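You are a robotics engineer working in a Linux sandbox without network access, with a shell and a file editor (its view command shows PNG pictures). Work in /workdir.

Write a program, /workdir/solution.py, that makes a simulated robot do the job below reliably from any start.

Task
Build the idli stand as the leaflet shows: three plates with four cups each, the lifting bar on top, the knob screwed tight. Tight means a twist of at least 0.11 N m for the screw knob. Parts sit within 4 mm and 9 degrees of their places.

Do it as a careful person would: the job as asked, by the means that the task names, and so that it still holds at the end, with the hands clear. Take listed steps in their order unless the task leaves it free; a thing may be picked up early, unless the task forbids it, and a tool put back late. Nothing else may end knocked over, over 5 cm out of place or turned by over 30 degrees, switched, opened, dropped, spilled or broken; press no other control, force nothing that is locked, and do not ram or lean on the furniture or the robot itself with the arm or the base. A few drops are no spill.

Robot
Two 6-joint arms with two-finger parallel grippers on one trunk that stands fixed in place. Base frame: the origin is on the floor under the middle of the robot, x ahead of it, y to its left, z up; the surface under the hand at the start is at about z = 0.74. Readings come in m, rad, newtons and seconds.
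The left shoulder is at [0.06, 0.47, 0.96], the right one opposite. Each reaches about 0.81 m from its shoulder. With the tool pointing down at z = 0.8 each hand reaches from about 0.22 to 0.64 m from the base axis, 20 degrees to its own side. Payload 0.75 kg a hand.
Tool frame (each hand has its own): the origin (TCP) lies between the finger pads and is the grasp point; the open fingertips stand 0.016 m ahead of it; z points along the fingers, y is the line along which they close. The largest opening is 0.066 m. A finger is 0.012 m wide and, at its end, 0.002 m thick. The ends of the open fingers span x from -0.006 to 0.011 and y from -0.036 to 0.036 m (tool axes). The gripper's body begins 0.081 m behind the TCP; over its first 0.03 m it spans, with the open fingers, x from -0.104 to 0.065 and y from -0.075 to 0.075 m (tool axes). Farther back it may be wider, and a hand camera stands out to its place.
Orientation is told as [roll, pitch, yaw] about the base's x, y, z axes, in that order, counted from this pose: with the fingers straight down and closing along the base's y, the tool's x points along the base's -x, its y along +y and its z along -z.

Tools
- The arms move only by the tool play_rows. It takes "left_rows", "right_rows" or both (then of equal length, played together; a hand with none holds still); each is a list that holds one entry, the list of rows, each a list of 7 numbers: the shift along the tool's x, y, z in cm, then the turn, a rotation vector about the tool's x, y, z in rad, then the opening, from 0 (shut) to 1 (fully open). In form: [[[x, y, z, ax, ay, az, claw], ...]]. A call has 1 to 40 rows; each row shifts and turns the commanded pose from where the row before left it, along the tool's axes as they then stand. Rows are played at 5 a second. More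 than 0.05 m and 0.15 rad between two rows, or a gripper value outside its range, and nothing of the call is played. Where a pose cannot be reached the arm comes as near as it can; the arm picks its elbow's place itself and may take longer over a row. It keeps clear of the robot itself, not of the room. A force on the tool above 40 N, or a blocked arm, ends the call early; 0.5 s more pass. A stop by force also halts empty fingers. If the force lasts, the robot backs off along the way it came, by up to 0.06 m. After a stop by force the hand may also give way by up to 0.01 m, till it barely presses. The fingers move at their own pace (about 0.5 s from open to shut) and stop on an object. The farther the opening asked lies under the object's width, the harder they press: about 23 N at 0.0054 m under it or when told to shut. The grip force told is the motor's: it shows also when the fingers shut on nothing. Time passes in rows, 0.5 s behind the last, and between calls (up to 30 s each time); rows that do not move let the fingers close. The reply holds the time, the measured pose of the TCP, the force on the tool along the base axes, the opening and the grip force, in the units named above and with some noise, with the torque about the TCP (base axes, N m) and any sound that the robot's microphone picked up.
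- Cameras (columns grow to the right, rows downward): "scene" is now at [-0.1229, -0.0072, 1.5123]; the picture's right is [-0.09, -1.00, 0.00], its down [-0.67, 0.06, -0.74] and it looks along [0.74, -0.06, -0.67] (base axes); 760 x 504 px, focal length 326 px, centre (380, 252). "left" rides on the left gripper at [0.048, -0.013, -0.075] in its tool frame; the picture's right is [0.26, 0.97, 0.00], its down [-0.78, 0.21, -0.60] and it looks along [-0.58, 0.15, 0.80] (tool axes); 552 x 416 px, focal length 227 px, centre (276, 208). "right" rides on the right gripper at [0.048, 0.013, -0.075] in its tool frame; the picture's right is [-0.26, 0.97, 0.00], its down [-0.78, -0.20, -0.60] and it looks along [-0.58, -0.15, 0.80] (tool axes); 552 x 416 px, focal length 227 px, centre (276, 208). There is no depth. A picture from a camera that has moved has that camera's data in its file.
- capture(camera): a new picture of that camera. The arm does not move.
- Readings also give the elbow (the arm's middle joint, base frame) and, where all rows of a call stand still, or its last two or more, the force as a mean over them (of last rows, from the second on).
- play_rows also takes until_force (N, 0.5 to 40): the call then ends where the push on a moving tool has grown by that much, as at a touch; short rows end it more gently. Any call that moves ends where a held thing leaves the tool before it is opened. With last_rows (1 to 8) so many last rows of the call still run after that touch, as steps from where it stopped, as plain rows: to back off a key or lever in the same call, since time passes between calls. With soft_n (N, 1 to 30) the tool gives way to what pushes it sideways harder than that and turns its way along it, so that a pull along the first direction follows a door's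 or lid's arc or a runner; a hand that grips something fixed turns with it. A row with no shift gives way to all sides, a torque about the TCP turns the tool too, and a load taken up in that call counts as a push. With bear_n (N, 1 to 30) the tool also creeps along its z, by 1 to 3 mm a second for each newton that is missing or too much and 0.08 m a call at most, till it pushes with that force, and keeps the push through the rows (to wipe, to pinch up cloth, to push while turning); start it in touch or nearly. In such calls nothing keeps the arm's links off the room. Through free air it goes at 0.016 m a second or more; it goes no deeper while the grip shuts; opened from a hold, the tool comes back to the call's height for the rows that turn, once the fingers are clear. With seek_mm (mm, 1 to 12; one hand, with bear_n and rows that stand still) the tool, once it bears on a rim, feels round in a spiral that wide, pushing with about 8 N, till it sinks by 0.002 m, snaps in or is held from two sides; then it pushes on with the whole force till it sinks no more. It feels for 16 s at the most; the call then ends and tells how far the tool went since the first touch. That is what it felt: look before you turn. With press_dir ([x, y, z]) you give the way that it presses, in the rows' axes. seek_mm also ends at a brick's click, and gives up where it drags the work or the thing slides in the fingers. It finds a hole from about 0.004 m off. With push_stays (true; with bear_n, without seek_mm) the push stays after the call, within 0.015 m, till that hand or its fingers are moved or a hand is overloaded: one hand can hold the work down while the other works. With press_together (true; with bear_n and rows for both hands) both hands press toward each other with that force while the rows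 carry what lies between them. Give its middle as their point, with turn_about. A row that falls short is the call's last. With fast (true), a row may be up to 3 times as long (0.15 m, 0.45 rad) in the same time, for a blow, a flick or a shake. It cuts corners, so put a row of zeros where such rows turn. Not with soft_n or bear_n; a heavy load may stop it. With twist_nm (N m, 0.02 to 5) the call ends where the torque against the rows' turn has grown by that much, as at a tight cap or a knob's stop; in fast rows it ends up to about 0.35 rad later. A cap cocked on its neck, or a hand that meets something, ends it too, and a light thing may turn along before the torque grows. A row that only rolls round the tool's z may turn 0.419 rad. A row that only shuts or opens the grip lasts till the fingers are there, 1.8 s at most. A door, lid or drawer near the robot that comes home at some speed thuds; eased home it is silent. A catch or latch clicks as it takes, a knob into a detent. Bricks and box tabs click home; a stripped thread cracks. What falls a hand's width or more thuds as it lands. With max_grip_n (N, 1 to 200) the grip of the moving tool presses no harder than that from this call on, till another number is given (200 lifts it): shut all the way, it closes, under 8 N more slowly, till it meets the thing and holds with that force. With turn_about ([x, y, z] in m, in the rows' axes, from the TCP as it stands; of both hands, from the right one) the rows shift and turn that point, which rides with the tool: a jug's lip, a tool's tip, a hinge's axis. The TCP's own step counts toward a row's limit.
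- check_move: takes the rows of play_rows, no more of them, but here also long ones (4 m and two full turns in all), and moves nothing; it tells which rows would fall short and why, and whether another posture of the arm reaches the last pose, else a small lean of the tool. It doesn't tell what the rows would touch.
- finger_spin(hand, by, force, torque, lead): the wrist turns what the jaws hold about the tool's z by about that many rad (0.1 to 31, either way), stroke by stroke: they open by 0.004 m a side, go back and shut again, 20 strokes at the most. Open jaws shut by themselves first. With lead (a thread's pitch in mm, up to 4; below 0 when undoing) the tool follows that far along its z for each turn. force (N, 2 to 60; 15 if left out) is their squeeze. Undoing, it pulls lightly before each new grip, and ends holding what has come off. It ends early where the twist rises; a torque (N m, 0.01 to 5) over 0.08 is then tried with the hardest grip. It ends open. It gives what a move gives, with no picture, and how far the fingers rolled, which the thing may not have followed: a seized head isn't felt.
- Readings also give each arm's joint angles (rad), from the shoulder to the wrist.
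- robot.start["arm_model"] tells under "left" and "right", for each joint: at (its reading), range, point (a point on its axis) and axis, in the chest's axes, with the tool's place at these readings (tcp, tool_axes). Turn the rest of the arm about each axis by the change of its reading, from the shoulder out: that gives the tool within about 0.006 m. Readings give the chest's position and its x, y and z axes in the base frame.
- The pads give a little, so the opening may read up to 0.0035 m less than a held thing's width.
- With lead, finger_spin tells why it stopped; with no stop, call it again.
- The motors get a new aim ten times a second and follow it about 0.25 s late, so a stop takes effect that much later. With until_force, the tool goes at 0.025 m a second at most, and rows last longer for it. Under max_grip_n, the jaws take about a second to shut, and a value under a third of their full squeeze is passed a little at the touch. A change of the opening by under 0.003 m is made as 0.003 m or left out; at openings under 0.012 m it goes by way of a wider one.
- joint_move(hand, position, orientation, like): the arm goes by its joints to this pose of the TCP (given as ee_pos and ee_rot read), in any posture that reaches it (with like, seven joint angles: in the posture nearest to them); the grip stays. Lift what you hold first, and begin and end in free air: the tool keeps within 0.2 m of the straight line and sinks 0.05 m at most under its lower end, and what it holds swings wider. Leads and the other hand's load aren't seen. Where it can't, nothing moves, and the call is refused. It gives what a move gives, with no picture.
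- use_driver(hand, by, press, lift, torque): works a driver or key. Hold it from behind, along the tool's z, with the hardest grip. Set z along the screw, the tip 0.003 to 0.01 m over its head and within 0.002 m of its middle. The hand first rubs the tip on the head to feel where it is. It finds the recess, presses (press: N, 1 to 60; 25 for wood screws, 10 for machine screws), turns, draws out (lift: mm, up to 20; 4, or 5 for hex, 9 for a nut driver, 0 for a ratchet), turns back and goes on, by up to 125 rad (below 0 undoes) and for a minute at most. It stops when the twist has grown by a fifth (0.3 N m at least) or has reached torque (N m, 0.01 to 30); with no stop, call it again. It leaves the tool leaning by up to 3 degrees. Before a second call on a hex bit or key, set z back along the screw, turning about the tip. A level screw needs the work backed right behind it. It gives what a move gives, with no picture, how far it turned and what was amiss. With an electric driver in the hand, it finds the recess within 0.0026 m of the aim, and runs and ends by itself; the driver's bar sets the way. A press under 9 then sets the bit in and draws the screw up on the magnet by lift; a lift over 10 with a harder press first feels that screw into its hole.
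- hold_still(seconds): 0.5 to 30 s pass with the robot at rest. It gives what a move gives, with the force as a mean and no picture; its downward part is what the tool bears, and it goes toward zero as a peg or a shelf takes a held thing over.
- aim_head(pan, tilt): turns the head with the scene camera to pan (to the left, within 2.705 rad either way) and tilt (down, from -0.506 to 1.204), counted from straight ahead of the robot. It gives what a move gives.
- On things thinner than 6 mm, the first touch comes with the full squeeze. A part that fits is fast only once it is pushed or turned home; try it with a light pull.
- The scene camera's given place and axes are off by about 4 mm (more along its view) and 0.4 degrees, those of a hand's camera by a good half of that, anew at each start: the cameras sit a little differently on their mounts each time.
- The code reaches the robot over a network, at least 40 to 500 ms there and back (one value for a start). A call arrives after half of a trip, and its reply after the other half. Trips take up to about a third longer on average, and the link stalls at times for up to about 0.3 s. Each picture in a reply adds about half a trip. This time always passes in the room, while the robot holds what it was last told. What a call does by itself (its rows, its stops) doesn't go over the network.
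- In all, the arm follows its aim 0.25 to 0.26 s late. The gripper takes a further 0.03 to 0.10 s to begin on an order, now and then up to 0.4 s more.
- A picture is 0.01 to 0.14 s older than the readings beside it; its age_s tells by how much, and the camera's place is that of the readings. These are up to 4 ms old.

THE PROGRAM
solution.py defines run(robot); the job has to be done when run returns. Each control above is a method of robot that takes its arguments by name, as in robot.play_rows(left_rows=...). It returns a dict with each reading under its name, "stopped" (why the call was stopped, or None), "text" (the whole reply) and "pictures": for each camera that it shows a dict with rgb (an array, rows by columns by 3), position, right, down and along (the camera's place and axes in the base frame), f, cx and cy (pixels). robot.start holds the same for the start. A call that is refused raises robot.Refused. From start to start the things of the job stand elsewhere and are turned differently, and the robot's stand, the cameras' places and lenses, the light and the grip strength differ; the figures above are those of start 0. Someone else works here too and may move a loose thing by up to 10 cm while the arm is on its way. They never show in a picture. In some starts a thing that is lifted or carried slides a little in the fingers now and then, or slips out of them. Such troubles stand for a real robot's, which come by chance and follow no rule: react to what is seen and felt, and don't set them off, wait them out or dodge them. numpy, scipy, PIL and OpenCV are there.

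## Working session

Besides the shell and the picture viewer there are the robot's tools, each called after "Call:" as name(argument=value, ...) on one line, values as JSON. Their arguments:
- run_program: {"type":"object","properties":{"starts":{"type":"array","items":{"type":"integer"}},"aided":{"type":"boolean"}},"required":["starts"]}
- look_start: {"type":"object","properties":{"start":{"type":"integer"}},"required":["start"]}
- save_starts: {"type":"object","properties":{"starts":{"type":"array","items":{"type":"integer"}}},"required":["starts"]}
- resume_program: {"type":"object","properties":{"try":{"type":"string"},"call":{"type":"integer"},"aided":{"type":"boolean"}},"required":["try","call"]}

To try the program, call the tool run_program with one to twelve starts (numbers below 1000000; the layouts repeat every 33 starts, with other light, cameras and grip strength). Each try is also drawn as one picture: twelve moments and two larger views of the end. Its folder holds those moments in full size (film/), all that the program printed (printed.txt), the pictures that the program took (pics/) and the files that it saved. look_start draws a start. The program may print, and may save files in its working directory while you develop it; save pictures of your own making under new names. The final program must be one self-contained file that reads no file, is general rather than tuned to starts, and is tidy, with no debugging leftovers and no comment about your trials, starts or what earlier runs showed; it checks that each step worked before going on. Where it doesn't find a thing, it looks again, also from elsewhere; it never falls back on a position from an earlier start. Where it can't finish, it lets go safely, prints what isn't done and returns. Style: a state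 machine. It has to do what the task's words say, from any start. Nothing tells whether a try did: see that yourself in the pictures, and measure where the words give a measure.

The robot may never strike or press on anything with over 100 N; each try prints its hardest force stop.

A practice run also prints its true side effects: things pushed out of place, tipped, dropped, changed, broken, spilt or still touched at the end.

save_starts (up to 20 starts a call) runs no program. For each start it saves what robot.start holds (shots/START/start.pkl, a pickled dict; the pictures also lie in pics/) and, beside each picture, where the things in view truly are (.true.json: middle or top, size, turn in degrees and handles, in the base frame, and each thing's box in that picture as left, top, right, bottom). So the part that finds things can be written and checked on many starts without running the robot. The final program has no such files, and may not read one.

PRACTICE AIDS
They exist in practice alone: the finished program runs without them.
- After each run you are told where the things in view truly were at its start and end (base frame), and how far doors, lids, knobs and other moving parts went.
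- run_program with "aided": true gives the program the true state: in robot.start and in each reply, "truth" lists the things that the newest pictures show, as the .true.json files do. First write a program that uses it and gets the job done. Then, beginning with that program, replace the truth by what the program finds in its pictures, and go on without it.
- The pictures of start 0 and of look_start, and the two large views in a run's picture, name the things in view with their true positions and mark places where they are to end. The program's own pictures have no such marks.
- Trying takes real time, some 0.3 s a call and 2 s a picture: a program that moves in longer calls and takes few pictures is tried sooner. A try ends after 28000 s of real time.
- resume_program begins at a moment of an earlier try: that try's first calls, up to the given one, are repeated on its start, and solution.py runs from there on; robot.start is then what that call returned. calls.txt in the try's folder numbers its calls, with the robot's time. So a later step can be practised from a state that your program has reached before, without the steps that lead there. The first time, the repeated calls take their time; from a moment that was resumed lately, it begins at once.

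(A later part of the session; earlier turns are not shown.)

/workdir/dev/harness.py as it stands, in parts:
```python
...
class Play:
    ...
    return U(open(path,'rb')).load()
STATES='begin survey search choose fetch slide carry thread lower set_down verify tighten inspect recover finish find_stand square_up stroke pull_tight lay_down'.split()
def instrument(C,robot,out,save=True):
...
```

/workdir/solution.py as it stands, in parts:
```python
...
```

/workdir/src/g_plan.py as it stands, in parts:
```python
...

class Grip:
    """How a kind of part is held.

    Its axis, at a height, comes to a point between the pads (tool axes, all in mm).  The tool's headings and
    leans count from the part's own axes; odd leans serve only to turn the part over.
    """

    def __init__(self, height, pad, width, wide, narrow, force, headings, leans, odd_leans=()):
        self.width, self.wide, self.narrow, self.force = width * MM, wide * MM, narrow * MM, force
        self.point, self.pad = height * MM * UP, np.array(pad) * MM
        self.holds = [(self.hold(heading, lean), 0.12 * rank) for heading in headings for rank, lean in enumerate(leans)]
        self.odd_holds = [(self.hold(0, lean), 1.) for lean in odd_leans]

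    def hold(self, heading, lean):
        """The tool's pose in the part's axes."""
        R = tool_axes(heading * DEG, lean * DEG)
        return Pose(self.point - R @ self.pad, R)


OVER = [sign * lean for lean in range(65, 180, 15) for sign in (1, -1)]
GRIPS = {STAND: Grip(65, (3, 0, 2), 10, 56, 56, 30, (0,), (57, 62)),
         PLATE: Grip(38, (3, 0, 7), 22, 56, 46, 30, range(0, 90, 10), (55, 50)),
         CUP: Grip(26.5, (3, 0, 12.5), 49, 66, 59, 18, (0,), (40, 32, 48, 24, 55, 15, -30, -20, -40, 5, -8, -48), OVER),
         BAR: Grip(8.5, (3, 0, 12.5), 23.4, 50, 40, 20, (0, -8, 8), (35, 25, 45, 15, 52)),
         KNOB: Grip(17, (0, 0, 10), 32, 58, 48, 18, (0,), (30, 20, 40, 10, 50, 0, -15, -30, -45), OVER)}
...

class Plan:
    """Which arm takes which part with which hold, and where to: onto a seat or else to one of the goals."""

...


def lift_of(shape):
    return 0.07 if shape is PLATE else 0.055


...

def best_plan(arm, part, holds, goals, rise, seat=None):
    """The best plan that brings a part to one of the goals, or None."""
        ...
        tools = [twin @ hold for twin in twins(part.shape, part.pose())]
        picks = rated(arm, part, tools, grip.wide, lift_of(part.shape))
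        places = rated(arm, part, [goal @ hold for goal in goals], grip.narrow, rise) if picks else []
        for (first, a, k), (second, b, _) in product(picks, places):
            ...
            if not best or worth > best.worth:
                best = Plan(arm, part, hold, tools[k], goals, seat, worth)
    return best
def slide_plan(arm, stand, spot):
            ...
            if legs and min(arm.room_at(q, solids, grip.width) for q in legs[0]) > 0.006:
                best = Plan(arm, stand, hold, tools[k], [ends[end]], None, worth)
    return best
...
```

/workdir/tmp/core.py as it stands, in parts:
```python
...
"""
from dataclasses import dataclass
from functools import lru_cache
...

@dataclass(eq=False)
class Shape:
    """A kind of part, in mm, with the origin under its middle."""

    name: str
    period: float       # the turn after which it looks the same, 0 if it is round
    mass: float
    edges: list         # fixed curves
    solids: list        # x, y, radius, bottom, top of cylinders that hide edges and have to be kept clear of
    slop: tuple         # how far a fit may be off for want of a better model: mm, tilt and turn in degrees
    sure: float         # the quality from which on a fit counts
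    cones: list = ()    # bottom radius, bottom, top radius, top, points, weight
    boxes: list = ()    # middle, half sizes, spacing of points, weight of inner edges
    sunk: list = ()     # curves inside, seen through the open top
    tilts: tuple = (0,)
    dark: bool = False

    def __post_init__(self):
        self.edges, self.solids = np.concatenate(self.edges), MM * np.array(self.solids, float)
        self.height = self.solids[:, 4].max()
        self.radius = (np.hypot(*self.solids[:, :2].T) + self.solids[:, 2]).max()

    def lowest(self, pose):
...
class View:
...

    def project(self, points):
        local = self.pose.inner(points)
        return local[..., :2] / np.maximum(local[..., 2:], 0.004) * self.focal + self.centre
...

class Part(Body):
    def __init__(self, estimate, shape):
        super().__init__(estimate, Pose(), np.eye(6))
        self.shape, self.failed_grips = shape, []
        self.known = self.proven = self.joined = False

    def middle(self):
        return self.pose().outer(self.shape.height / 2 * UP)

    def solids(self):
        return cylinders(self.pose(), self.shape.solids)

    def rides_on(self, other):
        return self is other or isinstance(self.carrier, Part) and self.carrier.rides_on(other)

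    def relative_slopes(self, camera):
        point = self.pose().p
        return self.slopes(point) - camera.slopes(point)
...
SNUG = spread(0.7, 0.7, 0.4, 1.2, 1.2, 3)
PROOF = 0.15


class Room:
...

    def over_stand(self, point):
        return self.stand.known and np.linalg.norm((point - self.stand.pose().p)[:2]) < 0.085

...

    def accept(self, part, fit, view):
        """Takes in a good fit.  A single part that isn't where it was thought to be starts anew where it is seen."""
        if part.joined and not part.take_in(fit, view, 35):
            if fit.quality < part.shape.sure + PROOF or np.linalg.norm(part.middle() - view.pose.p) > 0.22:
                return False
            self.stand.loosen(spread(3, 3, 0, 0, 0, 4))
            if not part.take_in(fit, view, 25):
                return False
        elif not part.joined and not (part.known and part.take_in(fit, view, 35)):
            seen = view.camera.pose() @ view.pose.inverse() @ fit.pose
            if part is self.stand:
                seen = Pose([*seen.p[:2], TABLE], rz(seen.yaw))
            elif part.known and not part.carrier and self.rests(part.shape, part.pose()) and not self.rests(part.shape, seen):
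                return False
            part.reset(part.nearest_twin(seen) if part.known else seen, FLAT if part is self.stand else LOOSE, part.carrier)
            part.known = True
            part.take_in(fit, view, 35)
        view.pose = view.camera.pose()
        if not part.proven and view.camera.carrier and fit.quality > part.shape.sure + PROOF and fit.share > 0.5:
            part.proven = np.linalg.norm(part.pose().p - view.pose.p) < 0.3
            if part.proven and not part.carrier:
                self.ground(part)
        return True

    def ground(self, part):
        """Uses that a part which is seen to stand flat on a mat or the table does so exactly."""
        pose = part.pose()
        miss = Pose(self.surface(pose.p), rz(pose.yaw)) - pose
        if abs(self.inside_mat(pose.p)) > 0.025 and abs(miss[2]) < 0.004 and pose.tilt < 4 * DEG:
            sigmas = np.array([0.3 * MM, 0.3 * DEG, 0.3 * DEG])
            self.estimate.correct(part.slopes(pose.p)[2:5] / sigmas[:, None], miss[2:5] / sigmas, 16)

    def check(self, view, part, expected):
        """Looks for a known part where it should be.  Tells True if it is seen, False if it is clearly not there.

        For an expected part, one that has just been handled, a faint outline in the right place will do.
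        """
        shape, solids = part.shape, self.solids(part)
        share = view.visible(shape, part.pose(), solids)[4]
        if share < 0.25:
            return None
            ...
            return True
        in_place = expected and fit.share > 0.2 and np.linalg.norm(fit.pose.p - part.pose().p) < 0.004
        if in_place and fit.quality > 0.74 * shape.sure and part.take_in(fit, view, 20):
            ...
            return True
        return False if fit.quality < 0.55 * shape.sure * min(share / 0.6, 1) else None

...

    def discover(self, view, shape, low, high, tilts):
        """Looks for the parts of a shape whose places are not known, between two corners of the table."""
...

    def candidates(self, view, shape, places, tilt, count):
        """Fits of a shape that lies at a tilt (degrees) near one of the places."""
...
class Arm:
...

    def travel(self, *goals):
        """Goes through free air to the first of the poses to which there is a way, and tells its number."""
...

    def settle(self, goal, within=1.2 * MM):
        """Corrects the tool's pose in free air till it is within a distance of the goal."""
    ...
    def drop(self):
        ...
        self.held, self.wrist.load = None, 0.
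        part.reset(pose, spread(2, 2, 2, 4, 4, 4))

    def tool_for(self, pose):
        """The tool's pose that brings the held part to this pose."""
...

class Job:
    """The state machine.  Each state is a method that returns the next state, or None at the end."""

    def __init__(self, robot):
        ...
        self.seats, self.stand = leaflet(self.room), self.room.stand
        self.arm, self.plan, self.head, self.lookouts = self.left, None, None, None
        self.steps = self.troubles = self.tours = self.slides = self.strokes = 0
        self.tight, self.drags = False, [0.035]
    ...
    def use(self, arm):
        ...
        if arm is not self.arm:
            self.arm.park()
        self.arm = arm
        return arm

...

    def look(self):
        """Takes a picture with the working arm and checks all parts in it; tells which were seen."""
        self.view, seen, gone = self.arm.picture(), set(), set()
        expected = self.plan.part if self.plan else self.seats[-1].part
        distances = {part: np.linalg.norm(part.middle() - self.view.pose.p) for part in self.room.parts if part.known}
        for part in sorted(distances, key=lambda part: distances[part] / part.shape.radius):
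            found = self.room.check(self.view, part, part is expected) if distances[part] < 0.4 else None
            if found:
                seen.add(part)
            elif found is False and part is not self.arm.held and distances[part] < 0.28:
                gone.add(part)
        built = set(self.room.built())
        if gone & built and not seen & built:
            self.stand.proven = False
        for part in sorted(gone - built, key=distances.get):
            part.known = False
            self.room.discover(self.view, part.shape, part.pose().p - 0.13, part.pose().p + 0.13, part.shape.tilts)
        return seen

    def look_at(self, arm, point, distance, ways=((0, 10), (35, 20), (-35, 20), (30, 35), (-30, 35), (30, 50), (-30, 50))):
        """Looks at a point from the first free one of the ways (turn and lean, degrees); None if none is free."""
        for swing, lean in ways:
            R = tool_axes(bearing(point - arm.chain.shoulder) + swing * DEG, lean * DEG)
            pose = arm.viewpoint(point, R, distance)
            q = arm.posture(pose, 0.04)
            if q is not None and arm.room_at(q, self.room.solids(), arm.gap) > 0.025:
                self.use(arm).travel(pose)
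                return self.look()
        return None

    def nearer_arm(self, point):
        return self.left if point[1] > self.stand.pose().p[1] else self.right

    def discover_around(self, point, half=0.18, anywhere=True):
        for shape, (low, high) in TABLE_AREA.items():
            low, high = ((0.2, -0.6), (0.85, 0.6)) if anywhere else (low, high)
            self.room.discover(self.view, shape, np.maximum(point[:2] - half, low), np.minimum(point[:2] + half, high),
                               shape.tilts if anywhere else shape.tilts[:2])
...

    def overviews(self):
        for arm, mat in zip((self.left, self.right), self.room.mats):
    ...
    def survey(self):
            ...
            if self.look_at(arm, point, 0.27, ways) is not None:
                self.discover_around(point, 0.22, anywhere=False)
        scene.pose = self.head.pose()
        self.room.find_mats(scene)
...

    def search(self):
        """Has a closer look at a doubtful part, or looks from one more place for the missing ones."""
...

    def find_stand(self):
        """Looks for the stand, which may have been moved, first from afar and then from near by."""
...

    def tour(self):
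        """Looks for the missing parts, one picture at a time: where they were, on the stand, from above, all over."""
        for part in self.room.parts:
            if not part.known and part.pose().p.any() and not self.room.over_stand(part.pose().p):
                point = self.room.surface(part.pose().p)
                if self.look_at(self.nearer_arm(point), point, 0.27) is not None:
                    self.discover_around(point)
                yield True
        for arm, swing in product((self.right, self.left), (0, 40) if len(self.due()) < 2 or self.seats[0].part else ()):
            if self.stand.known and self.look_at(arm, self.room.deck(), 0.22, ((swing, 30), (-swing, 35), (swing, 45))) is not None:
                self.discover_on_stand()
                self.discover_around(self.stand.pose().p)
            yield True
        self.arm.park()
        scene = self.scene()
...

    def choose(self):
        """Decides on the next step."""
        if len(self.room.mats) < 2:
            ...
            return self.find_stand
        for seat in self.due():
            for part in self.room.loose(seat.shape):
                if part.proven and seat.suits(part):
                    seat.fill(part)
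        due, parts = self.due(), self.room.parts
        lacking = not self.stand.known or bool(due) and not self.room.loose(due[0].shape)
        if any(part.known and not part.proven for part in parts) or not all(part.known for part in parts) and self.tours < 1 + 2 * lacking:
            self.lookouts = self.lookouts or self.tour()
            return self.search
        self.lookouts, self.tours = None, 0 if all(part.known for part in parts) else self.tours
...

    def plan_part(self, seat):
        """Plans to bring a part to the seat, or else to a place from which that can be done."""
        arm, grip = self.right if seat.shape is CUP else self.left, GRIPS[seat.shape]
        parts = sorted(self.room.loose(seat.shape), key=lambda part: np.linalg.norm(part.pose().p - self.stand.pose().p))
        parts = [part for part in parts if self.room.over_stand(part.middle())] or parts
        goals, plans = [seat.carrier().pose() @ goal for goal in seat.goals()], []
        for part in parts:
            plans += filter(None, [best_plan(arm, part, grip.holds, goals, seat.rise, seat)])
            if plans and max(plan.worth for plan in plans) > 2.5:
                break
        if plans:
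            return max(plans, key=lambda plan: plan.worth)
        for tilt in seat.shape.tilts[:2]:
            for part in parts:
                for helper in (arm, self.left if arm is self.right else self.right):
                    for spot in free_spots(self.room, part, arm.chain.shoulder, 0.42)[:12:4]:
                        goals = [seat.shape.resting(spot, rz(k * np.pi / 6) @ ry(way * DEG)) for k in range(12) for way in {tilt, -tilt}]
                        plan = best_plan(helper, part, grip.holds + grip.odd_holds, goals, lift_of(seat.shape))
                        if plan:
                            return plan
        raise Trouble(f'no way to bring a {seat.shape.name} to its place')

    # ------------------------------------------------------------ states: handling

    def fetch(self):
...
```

View /workdir/tmp/a.png

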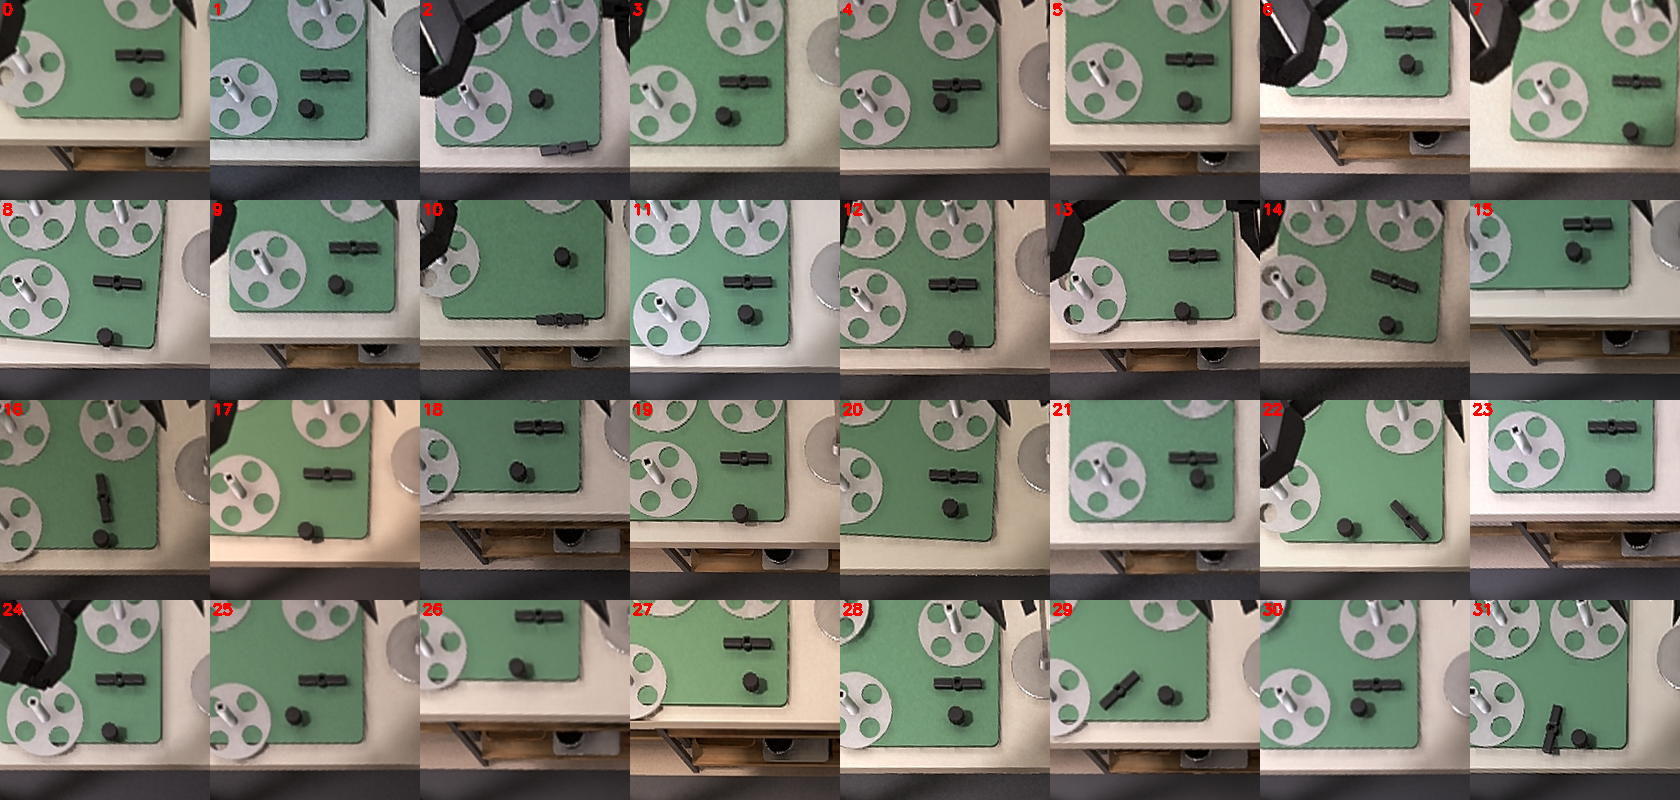

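```bash
cd /workdir; cat > tmp/bar2.py <<'E'
import sys;sys.path[:0]=['/workdir/dev'];from lib import *;C=load();from core import *;import harness as H
for run in sys.argv[1:]:
    job=H.restore(C,None,H.rundir(run)+'/state_end.pkl');room=job.room;bar=room.bar;sol=room.solids(bar);g=GRIPS[BAR]
    for arm in(job.left,job.right):
      for lean in (0,15,25,35,-15,-30):
        for roll in(0,):
          for tw in twins(BAR,bar.pose()):
            tool=tw@g.hold(0,lean);q=arm.wrist.reading(tool)
            if q is not None: print(arm.side,lean,'head %.0f'%(bearing(-tool.R[:,0])/DEG),q.round(2),'%.1f'%(1e3*arm.room_at(q,sol,.034)))
E
python tmp/bar2.py 019_start2
```

```text
left 0 head 96 [ 1.25  0.44  2.14 -0.83  0.49 -2.75] -15.0
left 0 head -84 [ 1.25  0.45  2.12 -0.81  0.5   0.37] -15.0
left 15 head 101 [ 1.28  0.56  1.92 -0.59  0.84 -2.95] -15.0
left 15 head -90 [ 1.2   0.4   2.32 -1.66  0.23  1.17] -15.0
left 25 head 106 [ 1.28  0.65  1.75 -0.52  1.07 -3.02] -15.0
left 25 head -95 [ 1.15  0.4   2.43 -2.66  0.31  2.11] -15.0
left 35 head 110 [ 1.28  0.77  1.58 -0.48  1.29 -3.05] -15.0
left 35 head -100 [ 1.07  0.45  2.51 -3.11  0.57  2.47] -18.8
left -15 head 90 [ 1.19  0.39  2.34 -1.73  0.23 -1.91] -18.0
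left -15 head -79 [ 1.28  0.57  1.89 -0.59  0.85  0.18] -15.0
left -30 head 83 [ 1.1   0.43  2.49 -2.96  0.45 -0.78] -17.1
left -30 head -72 [ 1.28  0.73  1.64 -0.49  1.19  0.1 ] -15.0
right 15 head 101 [ 1.34  1.13  0.73 -0.36  1.02 -0.25] -15.0
right 25 head 106 [ 1.31  1.    1.04 -0.35  0.68 -0.24] -15.0
right 35 head 110 [ 1.28  0.93  1.24 -0.29  0.37 -0.3 ] -15.0
right -15 head -79 [ 1.33  1.1   0.8  -0.37  0.99  2.9 ] -15.0
right -30 head -72 [ 1.29  0.95  1.18 -0.34  0.5   2.89] -15.0
```

```bash
cd /workdir; cat > tmp/e3.py <<'E'
import sys;sys.path[:0]=['/workdir/dev'];from ed import *
# ---------- estimate
block('d',"class Part(Body):","    def middle(self):",'''class Part(Body):
    """A part is known once it has been sighted, proven when its sightings add up, joined when it is built in."""

    def __init__(self, estimate, shape):
        super().__init__(estimate, Pose(), np.eye(6))
        self.shape, self.known, self.joined, self.credit = shape, False, False, 0.
        self.last_place, self.failed_grips = None, []

    @property
    def proven(self):
        return self.credit >= 1

    @proven.setter
    def proven(self, sure):
        self.credit = float(sure)

''')
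# ---------- vision
sub('c',"""    def project(self, points):
""","""    def unexplained(self, outlines):
        \"\"\"A copy of this view in which the edges at these pixels do not count.\"\"\"
        view, left = copy(self), np.ones_like(self.free)
        for pixels, normals in outlines:
            for ends in np.int32(np.round(np.stack([pixels + k * normals[:, ::-1] * [1, -1] for k in (-3, 3)], 1))):
                cv2.line(left, *ends.tolist(), 0, 3)
        view.directions = {0: self.directions[0] * left[..., None]}
        return view

    def project(self, points):
""")
sub('a',"from dataclasses import","from copy import copy\nfrom dataclasses import")
# ---------- room
sub('e',"PROOF = 0.15\n","FAINT, CLEAR, PLAIN = 0.75, 1.12, 1.3       # qualities of a fit, as shares of the shape's own measure\n")
block('e',"    def accept(self, part, fit, view):","    def ground(self, part):",'''    def accept(self, part, fit, view):
        """Takes in a good fit.  A single part that isn't where it was thought to be starts anew where it is seen."""
        if part.known and part.take_in(fit, view, 35):
            return self.note(part, fit, view)
        if part.joined:
            if fit.quality < PLAIN * part.shape.sure or np.linalg.norm(part.middle() - view.pose.p) > 0.22:
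                return False
            self.stand.loosen(spread(3, 3, 0, 0, 0, 4))
            return part.take_in(fit, view, 25) and self.note(part, fit, view)
        seen = view.camera.pose() @ view.pose.inverse() @ fit.pose
        if part is self.stand:
            seen = Pose([*seen.p[:2], TABLE], rz(seen.yaw))
        elif part.known and not part.carrier and self.rests(part.shape, part.pose()) and not self.rests(part.shape, seen):
            return False
        part.reset(part.nearest_twin(seen) if part.known else seen, FLAT if part is self.stand else LOOSE, part.carrier)
        part.known, part.proven = True, part.known and part.proven
        part.take_in(fit, view, 35)
        return self.note(part, fit, view)

    def note(self, part, fit, view):
        """Counts a sighting toward the part's proof, unless it is that of another part."""
        view.pose = view.camera.pose()
        if not part.carrier and self.has_double(part.shape, part.pose(), part):
            part.known = False
            return False
        if not part.proven and view.camera.carrier and fit.share > 0.45 and np.linalg.norm(part.pose().p - view.pose.p) < 0.3:
            part.credit += (fit.quality / part.shape.sure - 0.65) / (PLAIN - 0.65)
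            if part.proven and not part.carrier:
                self.ground(part)
        if part.proven:
            part.last_place = part.middle()
        return True

    def has_double(self, shape, pose, but=None):
        """Tells whether another part of this shape is at about this pose."""
        middle = pose.outer(shape.height / 2 * UP)
        return any(np.linalg.norm(part.middle() - middle) < 0.028
                   for part in self.parts if part.known and part.shape is shape and part is not but)

''')
block('e',"        in_place = expected and","        return False if fit.quality",'''        in_place = expected and fit.share > 0.2 and np.linalg.norm(fit.pose.p - part.pose().p) < 0.005
        if in_place and fit.quality > FAINT * shape.sure and part.take_in(fit, view, 20):
            return self.note(part, fit, view)
''')
sub('e',"For an expected part, one that has just been handled, a faint","For a part that is being handled or examined, a faint")
block('e',"    def discover(self, view, shape, low, high, tilts):","    def candidates(self",'''    def unexplained(self, view):
        seen = [view.visible(part.shape, part.pose(), self.solids(part)) for part in self.parts if part.known and part.proven]
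        return view.unexplained([edges[1:3] for edges in seen])

    def admit(self, shape, fit, view):
        """Takes a fit as the first sighting of the missing part that was last nearest to it."""
        part = min(self.missing(shape), key=lambda part: np.linalg.norm(part.pose().p - fit.pose.p))
        part.carrier = None
        self.accept(part, fit, view)

    def discover(self, view, shape, low, high, tilts, least=CLEAR):
        """Looks for the parts of a shape whose places are not known, between two corners of the table."""
        if not self.missing(shape):
            return
        centres = [np.array([x, y, TABLE]) for x in np.arange(max(low[0], self.front - 0.06) + 0.04, high[0] + 0.04, 0.08)
                   for y in np.arange(low[1] + 0.04, high[1] + 0.04, 0.08)]
        places = [centre if shape is STAND else self.surface(centre) for centre in centres
                  if not view.camera.carrier or np.linalg.norm(centre - view.pose.p) < 0.31 + shape.radius]
        rest, count = self.unexplained(view), 2 * len(self.missing(shape)) + 4
        fits = [fit for tilt in tilts for fit in self.candidates(rest, shape, places, tilt, count)]
        for fit in sorted(fits, key=lambda fit: 0.25 * (fit.pose.tilt > 0.6) - fit.evidence):
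            good = fit.quality > least * shape.sure and fit.share > 0.45 and self.rests(shape, fit.pose)
            if good and self.missing(shape) and rest.has_tone(shape, fit.pose) and self.is_vacant(shape, fit.pose, self.solids()):
                self.admit(shape, fit, view)

    def discover_on_stand(self, view, shape, seats):
        """Looks for a missing part that has fallen into one of the seats (poses), or lies astray on the stand."""
        solids, deck, rest = self.solids(), self.deck(), self.unexplained(view)
        poses = [shape.resting(deck + rise * UP, R) for rise in (-0.01, 0, 0.012) for tilt in (25, *shape.tilts) for R in shape.attitudes(tilt)]
        fits = [(rest.locate(shape, seat, SNUG, solids), 1.3) for seat in seats]
        fits += [(rest.locate(shape, seat + 0.008 * UP, LOOSE, solids), 1) for seat in seats]
        fits += [(rest.refine(shape, pose, LOOSE / 4, solids), 1) for pose in rest.scan(shape, poses, 0.07, 20)]
        for fit, _ in sorted(fits, key=lambda item: -item[0].evidence * item[1]):
            good = fit.quality > 0.9 * shape.sure and fit.share > 0.4 and self.rests(shape, fit.pose)
            if good and not self.has_double(shape, fit.pose) and rest.has_tone(shape, fit.pose):
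                return self.admit(shape, fit, view)

''')
sub('e',"""    def over_stand(self, point):
        return self.stand.known and np.linalg.norm((point - self.stand.pose().p)[:2]) < 0.085""",
"""    def over_stand(self, point, radius=0.085):
        return self.stand.known and np.linalg.norm((point - self.stand.pose().p)[:2]) < radius""")
# ---------- arm
block('f',"    def travel(self, *goals):","    def settle(self",'''    def reach(self, goal):
        """Goes through free air to a pose; tells whether there was a way."""
        if not self.in_step:
            self.jump(self.wrist.q + self.lag(self.wrist.q).mean(0))
        legs = self.route(goal)
        if legs:
            self.play(legs, 0.022 if self.held else 0.035, True)
        return bool(legs)

    def travel(self, *goals):
        """Goes to the first of the poses to which there is a way, and tells its number."""
        for number, goal in enumerate(goals):
            if self.reach(goal):
                return number
        raise Trouble(f'the {self.side} arm finds no free way')

''')
sub('f',"""        part.reset(pose, spread(2, 2, 2, 4, 4, 4))
""","""        part.reset(pose, spread(2, 2, 2, 4, 4, 4))
        part.last_place = part.middle()
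""")
# ---------- plan
block('g',"class Grip:","GRIPS = ",'''class Grip:
    """How a kind of part is held.

    Its axis, at a height, comes to a point between the pads (tool axes, all in mm).  The tool's headings, leans
    and rolls count from the part's own axes.  Odd holds serve only to bring a part to a better place.
    """

    def __init__(self, height, pad, width, wide, narrow, force, headings, leans, odd=()):
        self.width, self.wide, self.narrow, self.force = width * MM, wide * MM, narrow * MM, force
        self.point, self.pad, self.close = height * MM * UP, np.array(pad) * MM, self.width + 0.01
        self.holds = [(self.hold(heading, lean), 0.12 * rank) for heading in headings for rank, lean in enumerate(leans)]
        self.odd_holds = [(self.hold(0, lean, roll), 1 + abs(roll) / 6) for lean, roll in odd]

    def hold(self, heading, lean, roll=0):
        """The tool's pose in the part's axes."""
        R = turn([roll * DEG, 0, 0]) @ tool_axes(heading * DEG, lean * DEG)
        return Pose(self.point - R @ self.pad, R)


OVER = [(sign * lean, 0) for lean in range(65, 180, 15) for sign in (1, -1)]
ROLLED = [(lean, sign * roll) for roll in range(6, 40, 6) for sign in (1, -1) for lean in (20, 35, 0, -20)]
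''')
sub('g',"(35, 25, 45, 15, 52)),","(35, 25, 45, 15, 52, 0, -20, -35), ROLLED),")
block('g',"class Plan:","def lift_of",'''@dataclass(eq=False)
class Plan:
    """Which arm takes which part with which hold and opening, and where to: onto a seat or to one of the goals."""

    arm: Arm
    part: Part
    hold: Pose
    tool: Pose
    opening: float
    goals: list
    seat: Seat
    worth: float
    goal: Pose = None
    tries: int = 0

    @property
    def release(self):
        """The opening with which the part is let go."""
        return min(self.opening, GRIPS[self.part.shape].narrow)


''')
sub('g',"def best_plan(arm, part, holds, goals, rise, seat=None):","def best_plan(arm, part, holds, opening, goals, rise, seat=None):")
sub('g',"picks = rated(arm, part, tools, grip.wide, lift_of","picks = rated(arm, part, tools, opening, lift_of")
sub('g',"[goal @ hold for goal in goals], grip.narrow, rise) if","[goal @ hold for goal in goals], min(opening, grip.narrow), rise) if")
sub('g',"Plan(arm, part, hold, tools[k], goals, seat, worth)","Plan(arm, part, hold, tools[k], opening, goals, seat, worth)")
sub('g',"Plan(arm, stand, hold, tools[k], [ends[end]], None, worth)","Plan(arm, stand, hold, tools[k], grip.wide, [ends[end]], None, worth)")
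open('/workdir/src/g_plan.py','a').write('''

def laid(part, spots, attitudes):
    """Poses in which a part rests at one of the spots in one of the attitudes, turned any way."""
    return [part.shape.resting(spot, rz(k * np.pi / 6) @ R) for spot in spots for R in attitudes for k in range(12)]


def aside_plan(arms, part):
    """A plan that lays a part down well within the first arm's reach, upright if that can be done, or None."""
    grip, spots = GRIPS[part.shape], free_spots(arms[0].room, part, arms[0].chain.shoulder, 0.42)[:12:4]
    tipped = [ry(sign * tilt * DEG) for tilt in part.shape.tilts[1:2] for sign in (1, -1)]
    for attitudes in ([np.eye(3)], [np.eye(3), *(tipped or [part.pose().R])]):
        for arm, opening, spot in product(arms, (grip.wide, grip.close), spots):
            plan = best_plan(arm, part, grip.holds + grip.odd_holds, opening, laid(part, [spot], attitudes), lift_of(part.shape))
            if plan:
                return plan
    return None
''')
# ---------- job
block('h',"    def look(self):","    def nearer_arm",'''    def look(self):
        """Takes a picture with the working arm and checks all parts in it; tells which were seen."""
        self.view, seen, self.gone = self.arm.picture(), set(), set()
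        handled = self.plan.part if self.plan else self.seats[-1].part
        distances = {part: np.linalg.norm(part.middle() - self.view.pose.p) for part in self.room.parts if part.known}
        for part in sorted(distances, key=lambda part: distances[part] / part.shape.radius):
            found = self.room.check(self.view, part, part is handled or not part.proven) if distances[part] < 0.4 else None
            if found:
                seen.add(part)
            elif found is False and part is not self.arm.held and distances[part] < 0.28:
                self.gone.add(part)
        built = set(self.room.built())
        if self.gone & built and not seen & built:
            self.stand.proven = False
        for part in sorted(self.gone - built, key=distances.get):
            part.known = False
            self.room.discover(self.view, part.shape, part.pose().p - 0.13, part.pose().p + 0.13, part.shape.tilts)
        return seen

    def look_at(self, arm, point, distance, ways=from_side(0)):
        """Looks at a point from the first free one of the ways (turn and lean, degrees); None if none is free."""
        for swing, lean in ways:
            R = tool_axes(bearing(point - arm.chain.shoulder) + swing * DEG, lean * DEG)
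            pose = arm.viewpoint(point, R, distance)
            q = arm.posture(pose, 0.04)
            if q is not None and arm.room_at(q, self.room.solids(), arm.gap) > 0.025 and self.use(arm).reach(pose):
                return self.look()
        return None

''')
sub('h','''

class Job:''','''

def from_side(swing):
    """Ways (turn and lean of the tool, degrees) to look at a thing from about this side."""
    return [(swing, 10 + abs(swing) / 5), (swing, 35), (swing + 30, 20), (swing - 30, 20),
            (swing / 2 + 25, 35), (swing / 2 - 25, 35), (swing / 2 + 25, 50), (swing / 2 - 25, 50)]


class Job:''')
block('h',"    def discover_around(self","    def overviews",'''    def discover_around(self, point):
        """Looks in the last picture for any missing part near a point; a faint outline counts as a hint."""
        for shape in TABLE_AREA:
            self.room.discover(self.view, shape, np.maximum(point[:2] - 0.18, (0.2, -0.6)),
                               np.minimum(point[:2] + 0.18, (0.85, 0.6)), shape.tilts, FAINT)

''')
sub('h',"""                self.discover_around(point, 0.22, anywhere=False)
""","""                for shape, (low, high) in TABLE_AREA.items():
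                    self.room.discover(self.view, shape, np.maximum(point[:2] - 0.22, low), np.minimum(point[:2] + 0.22, high), shape.tilts[:2])
""")
block('h',"    def search(self):","    def find_stand(self):",'''    def examine(self):
        """Looks at a doubtful part from several sides till it is proven.  One that is missed twice is not there."""
        part = self.doubtful()[0]
        point, misses = part.middle(), 0
        arms = (self.right, self.left) * 2 if self.room.over_stand(point) else (self.nearer_arm(point),) * 4
        for arm, swing in zip(arms, (0, 55, -55, 15)):
            seen = self.look_at(arm, point, 0.2, from_side(swing))
            if seen is not None and part not in seen:
                misses += 1
                if part.known and not self.room.over_stand(point):
                    part.known = False
                    self.room.discover(self.view, part.shape, point - 0.04, point + 0.04, part.shape.tilts, 1)
                    part.known = True
            if part.proven or not part.known or misses > 1 + part.joined:
                break
        if part.joined and part.credit > 0:
            part.proven = True
        elif part.joined:
            next(seat for seat in self.seats if seat.part is part).vacate()
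        part.known = part.known and part.proven
        return self.choose

    def search(self):
        """Looks from one more place for the missing parts."""
        self.lookouts = self.lookouts or self.tour()
        if not next(self.lookouts, False):
            self.lookouts, self.tours = None, self.tours + 1
        return self.choose

''')
block('h',"    def tour(self):","        self.arm.park()\n        scene = self.scene()\n        for shape in TABLE_AREA:",'''    def tour(self):
        """Looks for the missing parts, one picture at a time: where they were last, from above, then all over."""
        for part in [part for part in self.room.parts if not part.known and part.last_place is not None]:
            point, seats = self.room.surface(part.last_place), [seat for seat in self.due() if seat.shape is part.shape]
            for arm, swing in product((self.right, self.left), (0, 45)) if self.room.over_stand(point, 0.12) else ():
                if not part.known and self.look_at(arm, self.room.deck(), 0.22, ((swing, 30), (-swing, 35), (swing, 45))) is not None:
                    self.room.discover_on_stand(self.view, part.shape, [seat.pose() for seat in seats])
                    self.discover_around(point)
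                yield True
            for swing in (0, 55, -55):
                if not part.known and self.look_at(self.nearer_arm(point), point, 0.25, from_side(swing)) is not None:
                    self.discover_around(point)
                yield True
''')
sub('h',"""            if self.look_at(self.nearer_arm(point), point, 0.27) is not None:
                self.discover_around(point)
            yield True

    # ---""","""            if self.look_at(self.nearer_arm(point), point, 0.27, from_side((0, 45, -45)[self.tours % 3])) is not None:
                self.discover_around(point)
            yield True

    # ---""")
sub('h',"""    def choose(self):
""","""    def doubtful(self):
        return [part for part in self.room.parts if part.known and not part.proven]

    def choose(self):
""")
sub('h',"""        for seat in self.due():
            for part in self.room.loose(seat.shape):
                if part.proven and seat.suits(part):""","""        if self.doubtful():
            return self.examine
        for seat in self.due():
            for part in self.room.loose(seat.shape):
                if seat.suits(part):""")
sub('h',"""        if any(part.known and not part.proven for part in parts) or not all(part.known for part in parts) and self.tours < 1 + 2 * lacking:
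            self.lookouts = self.lookouts or self.tour()
            return self.search""","""        if not all(part.known for part in parts) and self.tours < 1 + 2 * lacking:
            return self.search""")
block('h',"    def plan_part(self, seat):","    # ------------------------------------------------------------ states: handling",'''    def plan_part(self, seat):
        """Plans to bring a part to the seat, or else to lay it, or what is in its way, in a better place."""
        arms, grip = (self.right, self.left) if seat.shape is CUP else (self.left, self.right), GRIPS[seat.shape]
        parts = sorted(self.room.loose(seat.shape), key=lambda part: np.linalg.norm(part.pose().p - self.stand.pose().p))
        parts = [part for part in parts if self.room.over_stand(part.middle())] or parts
        goals, plans = [seat.carrier().pose() @ goal for goal in seat.goals()], []
        for opening in (grip.wide, grip.close):
            for part in parts:
                plans += filter(None, [best_plan(arms[0], part, grip.holds, opening, goals, seat.rise, seat)])
                if plans and max(plan.worth for plan in plans) > 2.5:
                    break
            if plans:
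                return max(plans, key=lambda plan: plan.worth)
        in_the_way = [other for shape in (KNOB, BAR, CUP, PLATE) for other in self.room.loose(shape)
                      if other not in parts and clearance(parts[0].middle()[None], other.solids())[0] < 0.07]
        for part in parts + in_the_way:
            plan = aside_plan(arms, part)
            if plan:
                return plan
        parts[0].proven = False
        raise Trouble(f'no way to bring a {seat.shape.name} to its place')

''')
sub('h',"arm.opening, before, within = grip.wide, part.pose()","arm.opening, before, within = plan.opening, part.pose()")
sub('h',"""        if np.linalg.norm(part.pose().p - before.p) > 0.008:
""","""        if np.linalg.norm(part.pose().p - before.p) > 0.008 or part.pose().axis @ before.axis < np.cos(9 * DEG):
""")
sub('h',"GRIPS[plan.part.shape].narrow, rise, -2 * MM)","plan.release, rise, -2 * MM)")
sub('h',"self.arm.grip(GRIPS[self.arm.held.shape].narrow)","self.arm.grip(self.plan.release)")
sub('h',"""        seat.fill(part)
        return self.choose
""","""        seat.fill(part)
        for other in self.seats:
            if seat.under and other.under is seat.under and other.part in self.gone:
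                other.part.proven = False
        return self.choose
""")
sub('h',"""        if arm.roll(2 * STROKE""","""        arm.move([arm.pose() + -0.003 * UP], 0.004, free=False)
        if arm.roll(2 * STROKE""")
sub('h',"Turns the knob by most of a turn with a light grip, or till","Turns the knob by most of a turn, with a light grip and a light push, or till")
sub('h',"plan.seat, plan.goals = None, [part.shape.resting(spot, rz(k * np.pi / 6)) for spot in spots for k in range(12)]",
        "plan.seat, plan.goals = None, laid(part, spots, [np.eye(3)])")
sub('h',"self.arm, self.plan, self.head, self.lookouts = self.left, None, None, None","self.arm, self.plan, self.head, self.lookouts = self.left, None, None, None\n        self.view, self.gone = None, set()")
E
python tmp/e3.py; sed -i "s/STATES='begin survey search/STATES='begin survey examine search/" dev/harness.py; python -c "
import sys;sys.path[:0]=['dev'];import lib;lib.load()"; grep -n "proven" src/*.py | grep -v "^src/d_"
```

```text
src/e_room.py:95:        part.known, part.proven = True, part.known and part.proven
src/e_room.py:105:        if not part.proven and view.camera.carrier and fit.share > 0.45 and np.linalg.norm(part.pose().p - view.pose.p) < 0.3:
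src/e_room.py:107:            if part.proven and not part.carrier:
src/e_room.py:109:        if part.proven:
src/e_room.py:159:        seen = [view.visible(part.shape, part.pose(), self.solids(part)) for part in self.parts if part.known and part.proven]
src/h_job.py:65:            found = self.room.check(self.view, part, part is handled or not part.proven) if distances[part] < 0.4 else None
src/h_job.py:72:            self.stand.proven = False
src/h_job.py:128:        """Looks at a doubtful part from several sides till it is proven.  One that is missed twice is not there."""
src/h_job.py:140:            if part.proven or not part.known or misses > 1 + part.joined:
src/h_job.py:143:            part.proven = True
src/h_job.py:146:        part.known = part.known and part.proven
src/h_job.py:164:                    part.proven = True
src/h_job.py:202:        return [part for part in self.room.parts if part.known and not part.proven]
src/h_job.py:208:        if self.stand.known and not self.stand.proven:
src/h_job.py:264:        parts[0].proven = False
src/h_job.py:276:            part.proven = False
src/h_job.py:285:            part.proven = False
src/h_job.py:305:        self.stand.proven = self.stand in self.look()
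src/h_job.py:337:                self.stand.proven = False
src/h_job.py:397:        self.plan.part.proven = False
src/h_job.py:423:                other.part.proven = False
src/h_job.py:438:            self.stand.proven = False
src/h_job.py:521:        if plan.tries > 1 or not self.stand.proven:
src/h_job.py:531:        part.proven = False
```

```bash
cd /workdir; wc -l src/*.py; ls dev runs | head -80
```

```text
   187 src/a_base.py
   163 src/b_shapes.py
   206 src/c_vision.py
   178 src/d_estimate.py
   214 src/e_room.py
   329 src/f_arm.py
   233 src/g_plan.py
   550 src/h_job.py
  2060 total
dev:
__pycache__
ed.py
ex.py
fit0.py
harness.py
kin.py
lib.py
mont.py
moves.py
plot.py
rec.py
show.py
stub.py
trouble.sh
zoom.py

runs:
003_start11
004_start11
005_start0
006_start0
006_start1
006_start10
006_start11
006_start2
006_start3
006_start4
006_start5
006_start6
006_start7
006_start8
006_start9
007_start19
007_start2
007_start7
008_start12
008_start23
009_start4
010_start1
010_start9
011_start3
012_start10
012_start3
013_start10
013_start3
014_start4
014_start9
015_start9
016_start9
017_start3
017_start4
017_start6
017_start7
018_start3
018_start4
018_start6
018_start7
019_start0
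019_start1
019_start10
019_start13
019_start14
019_start2
019_start5
019_start9
```

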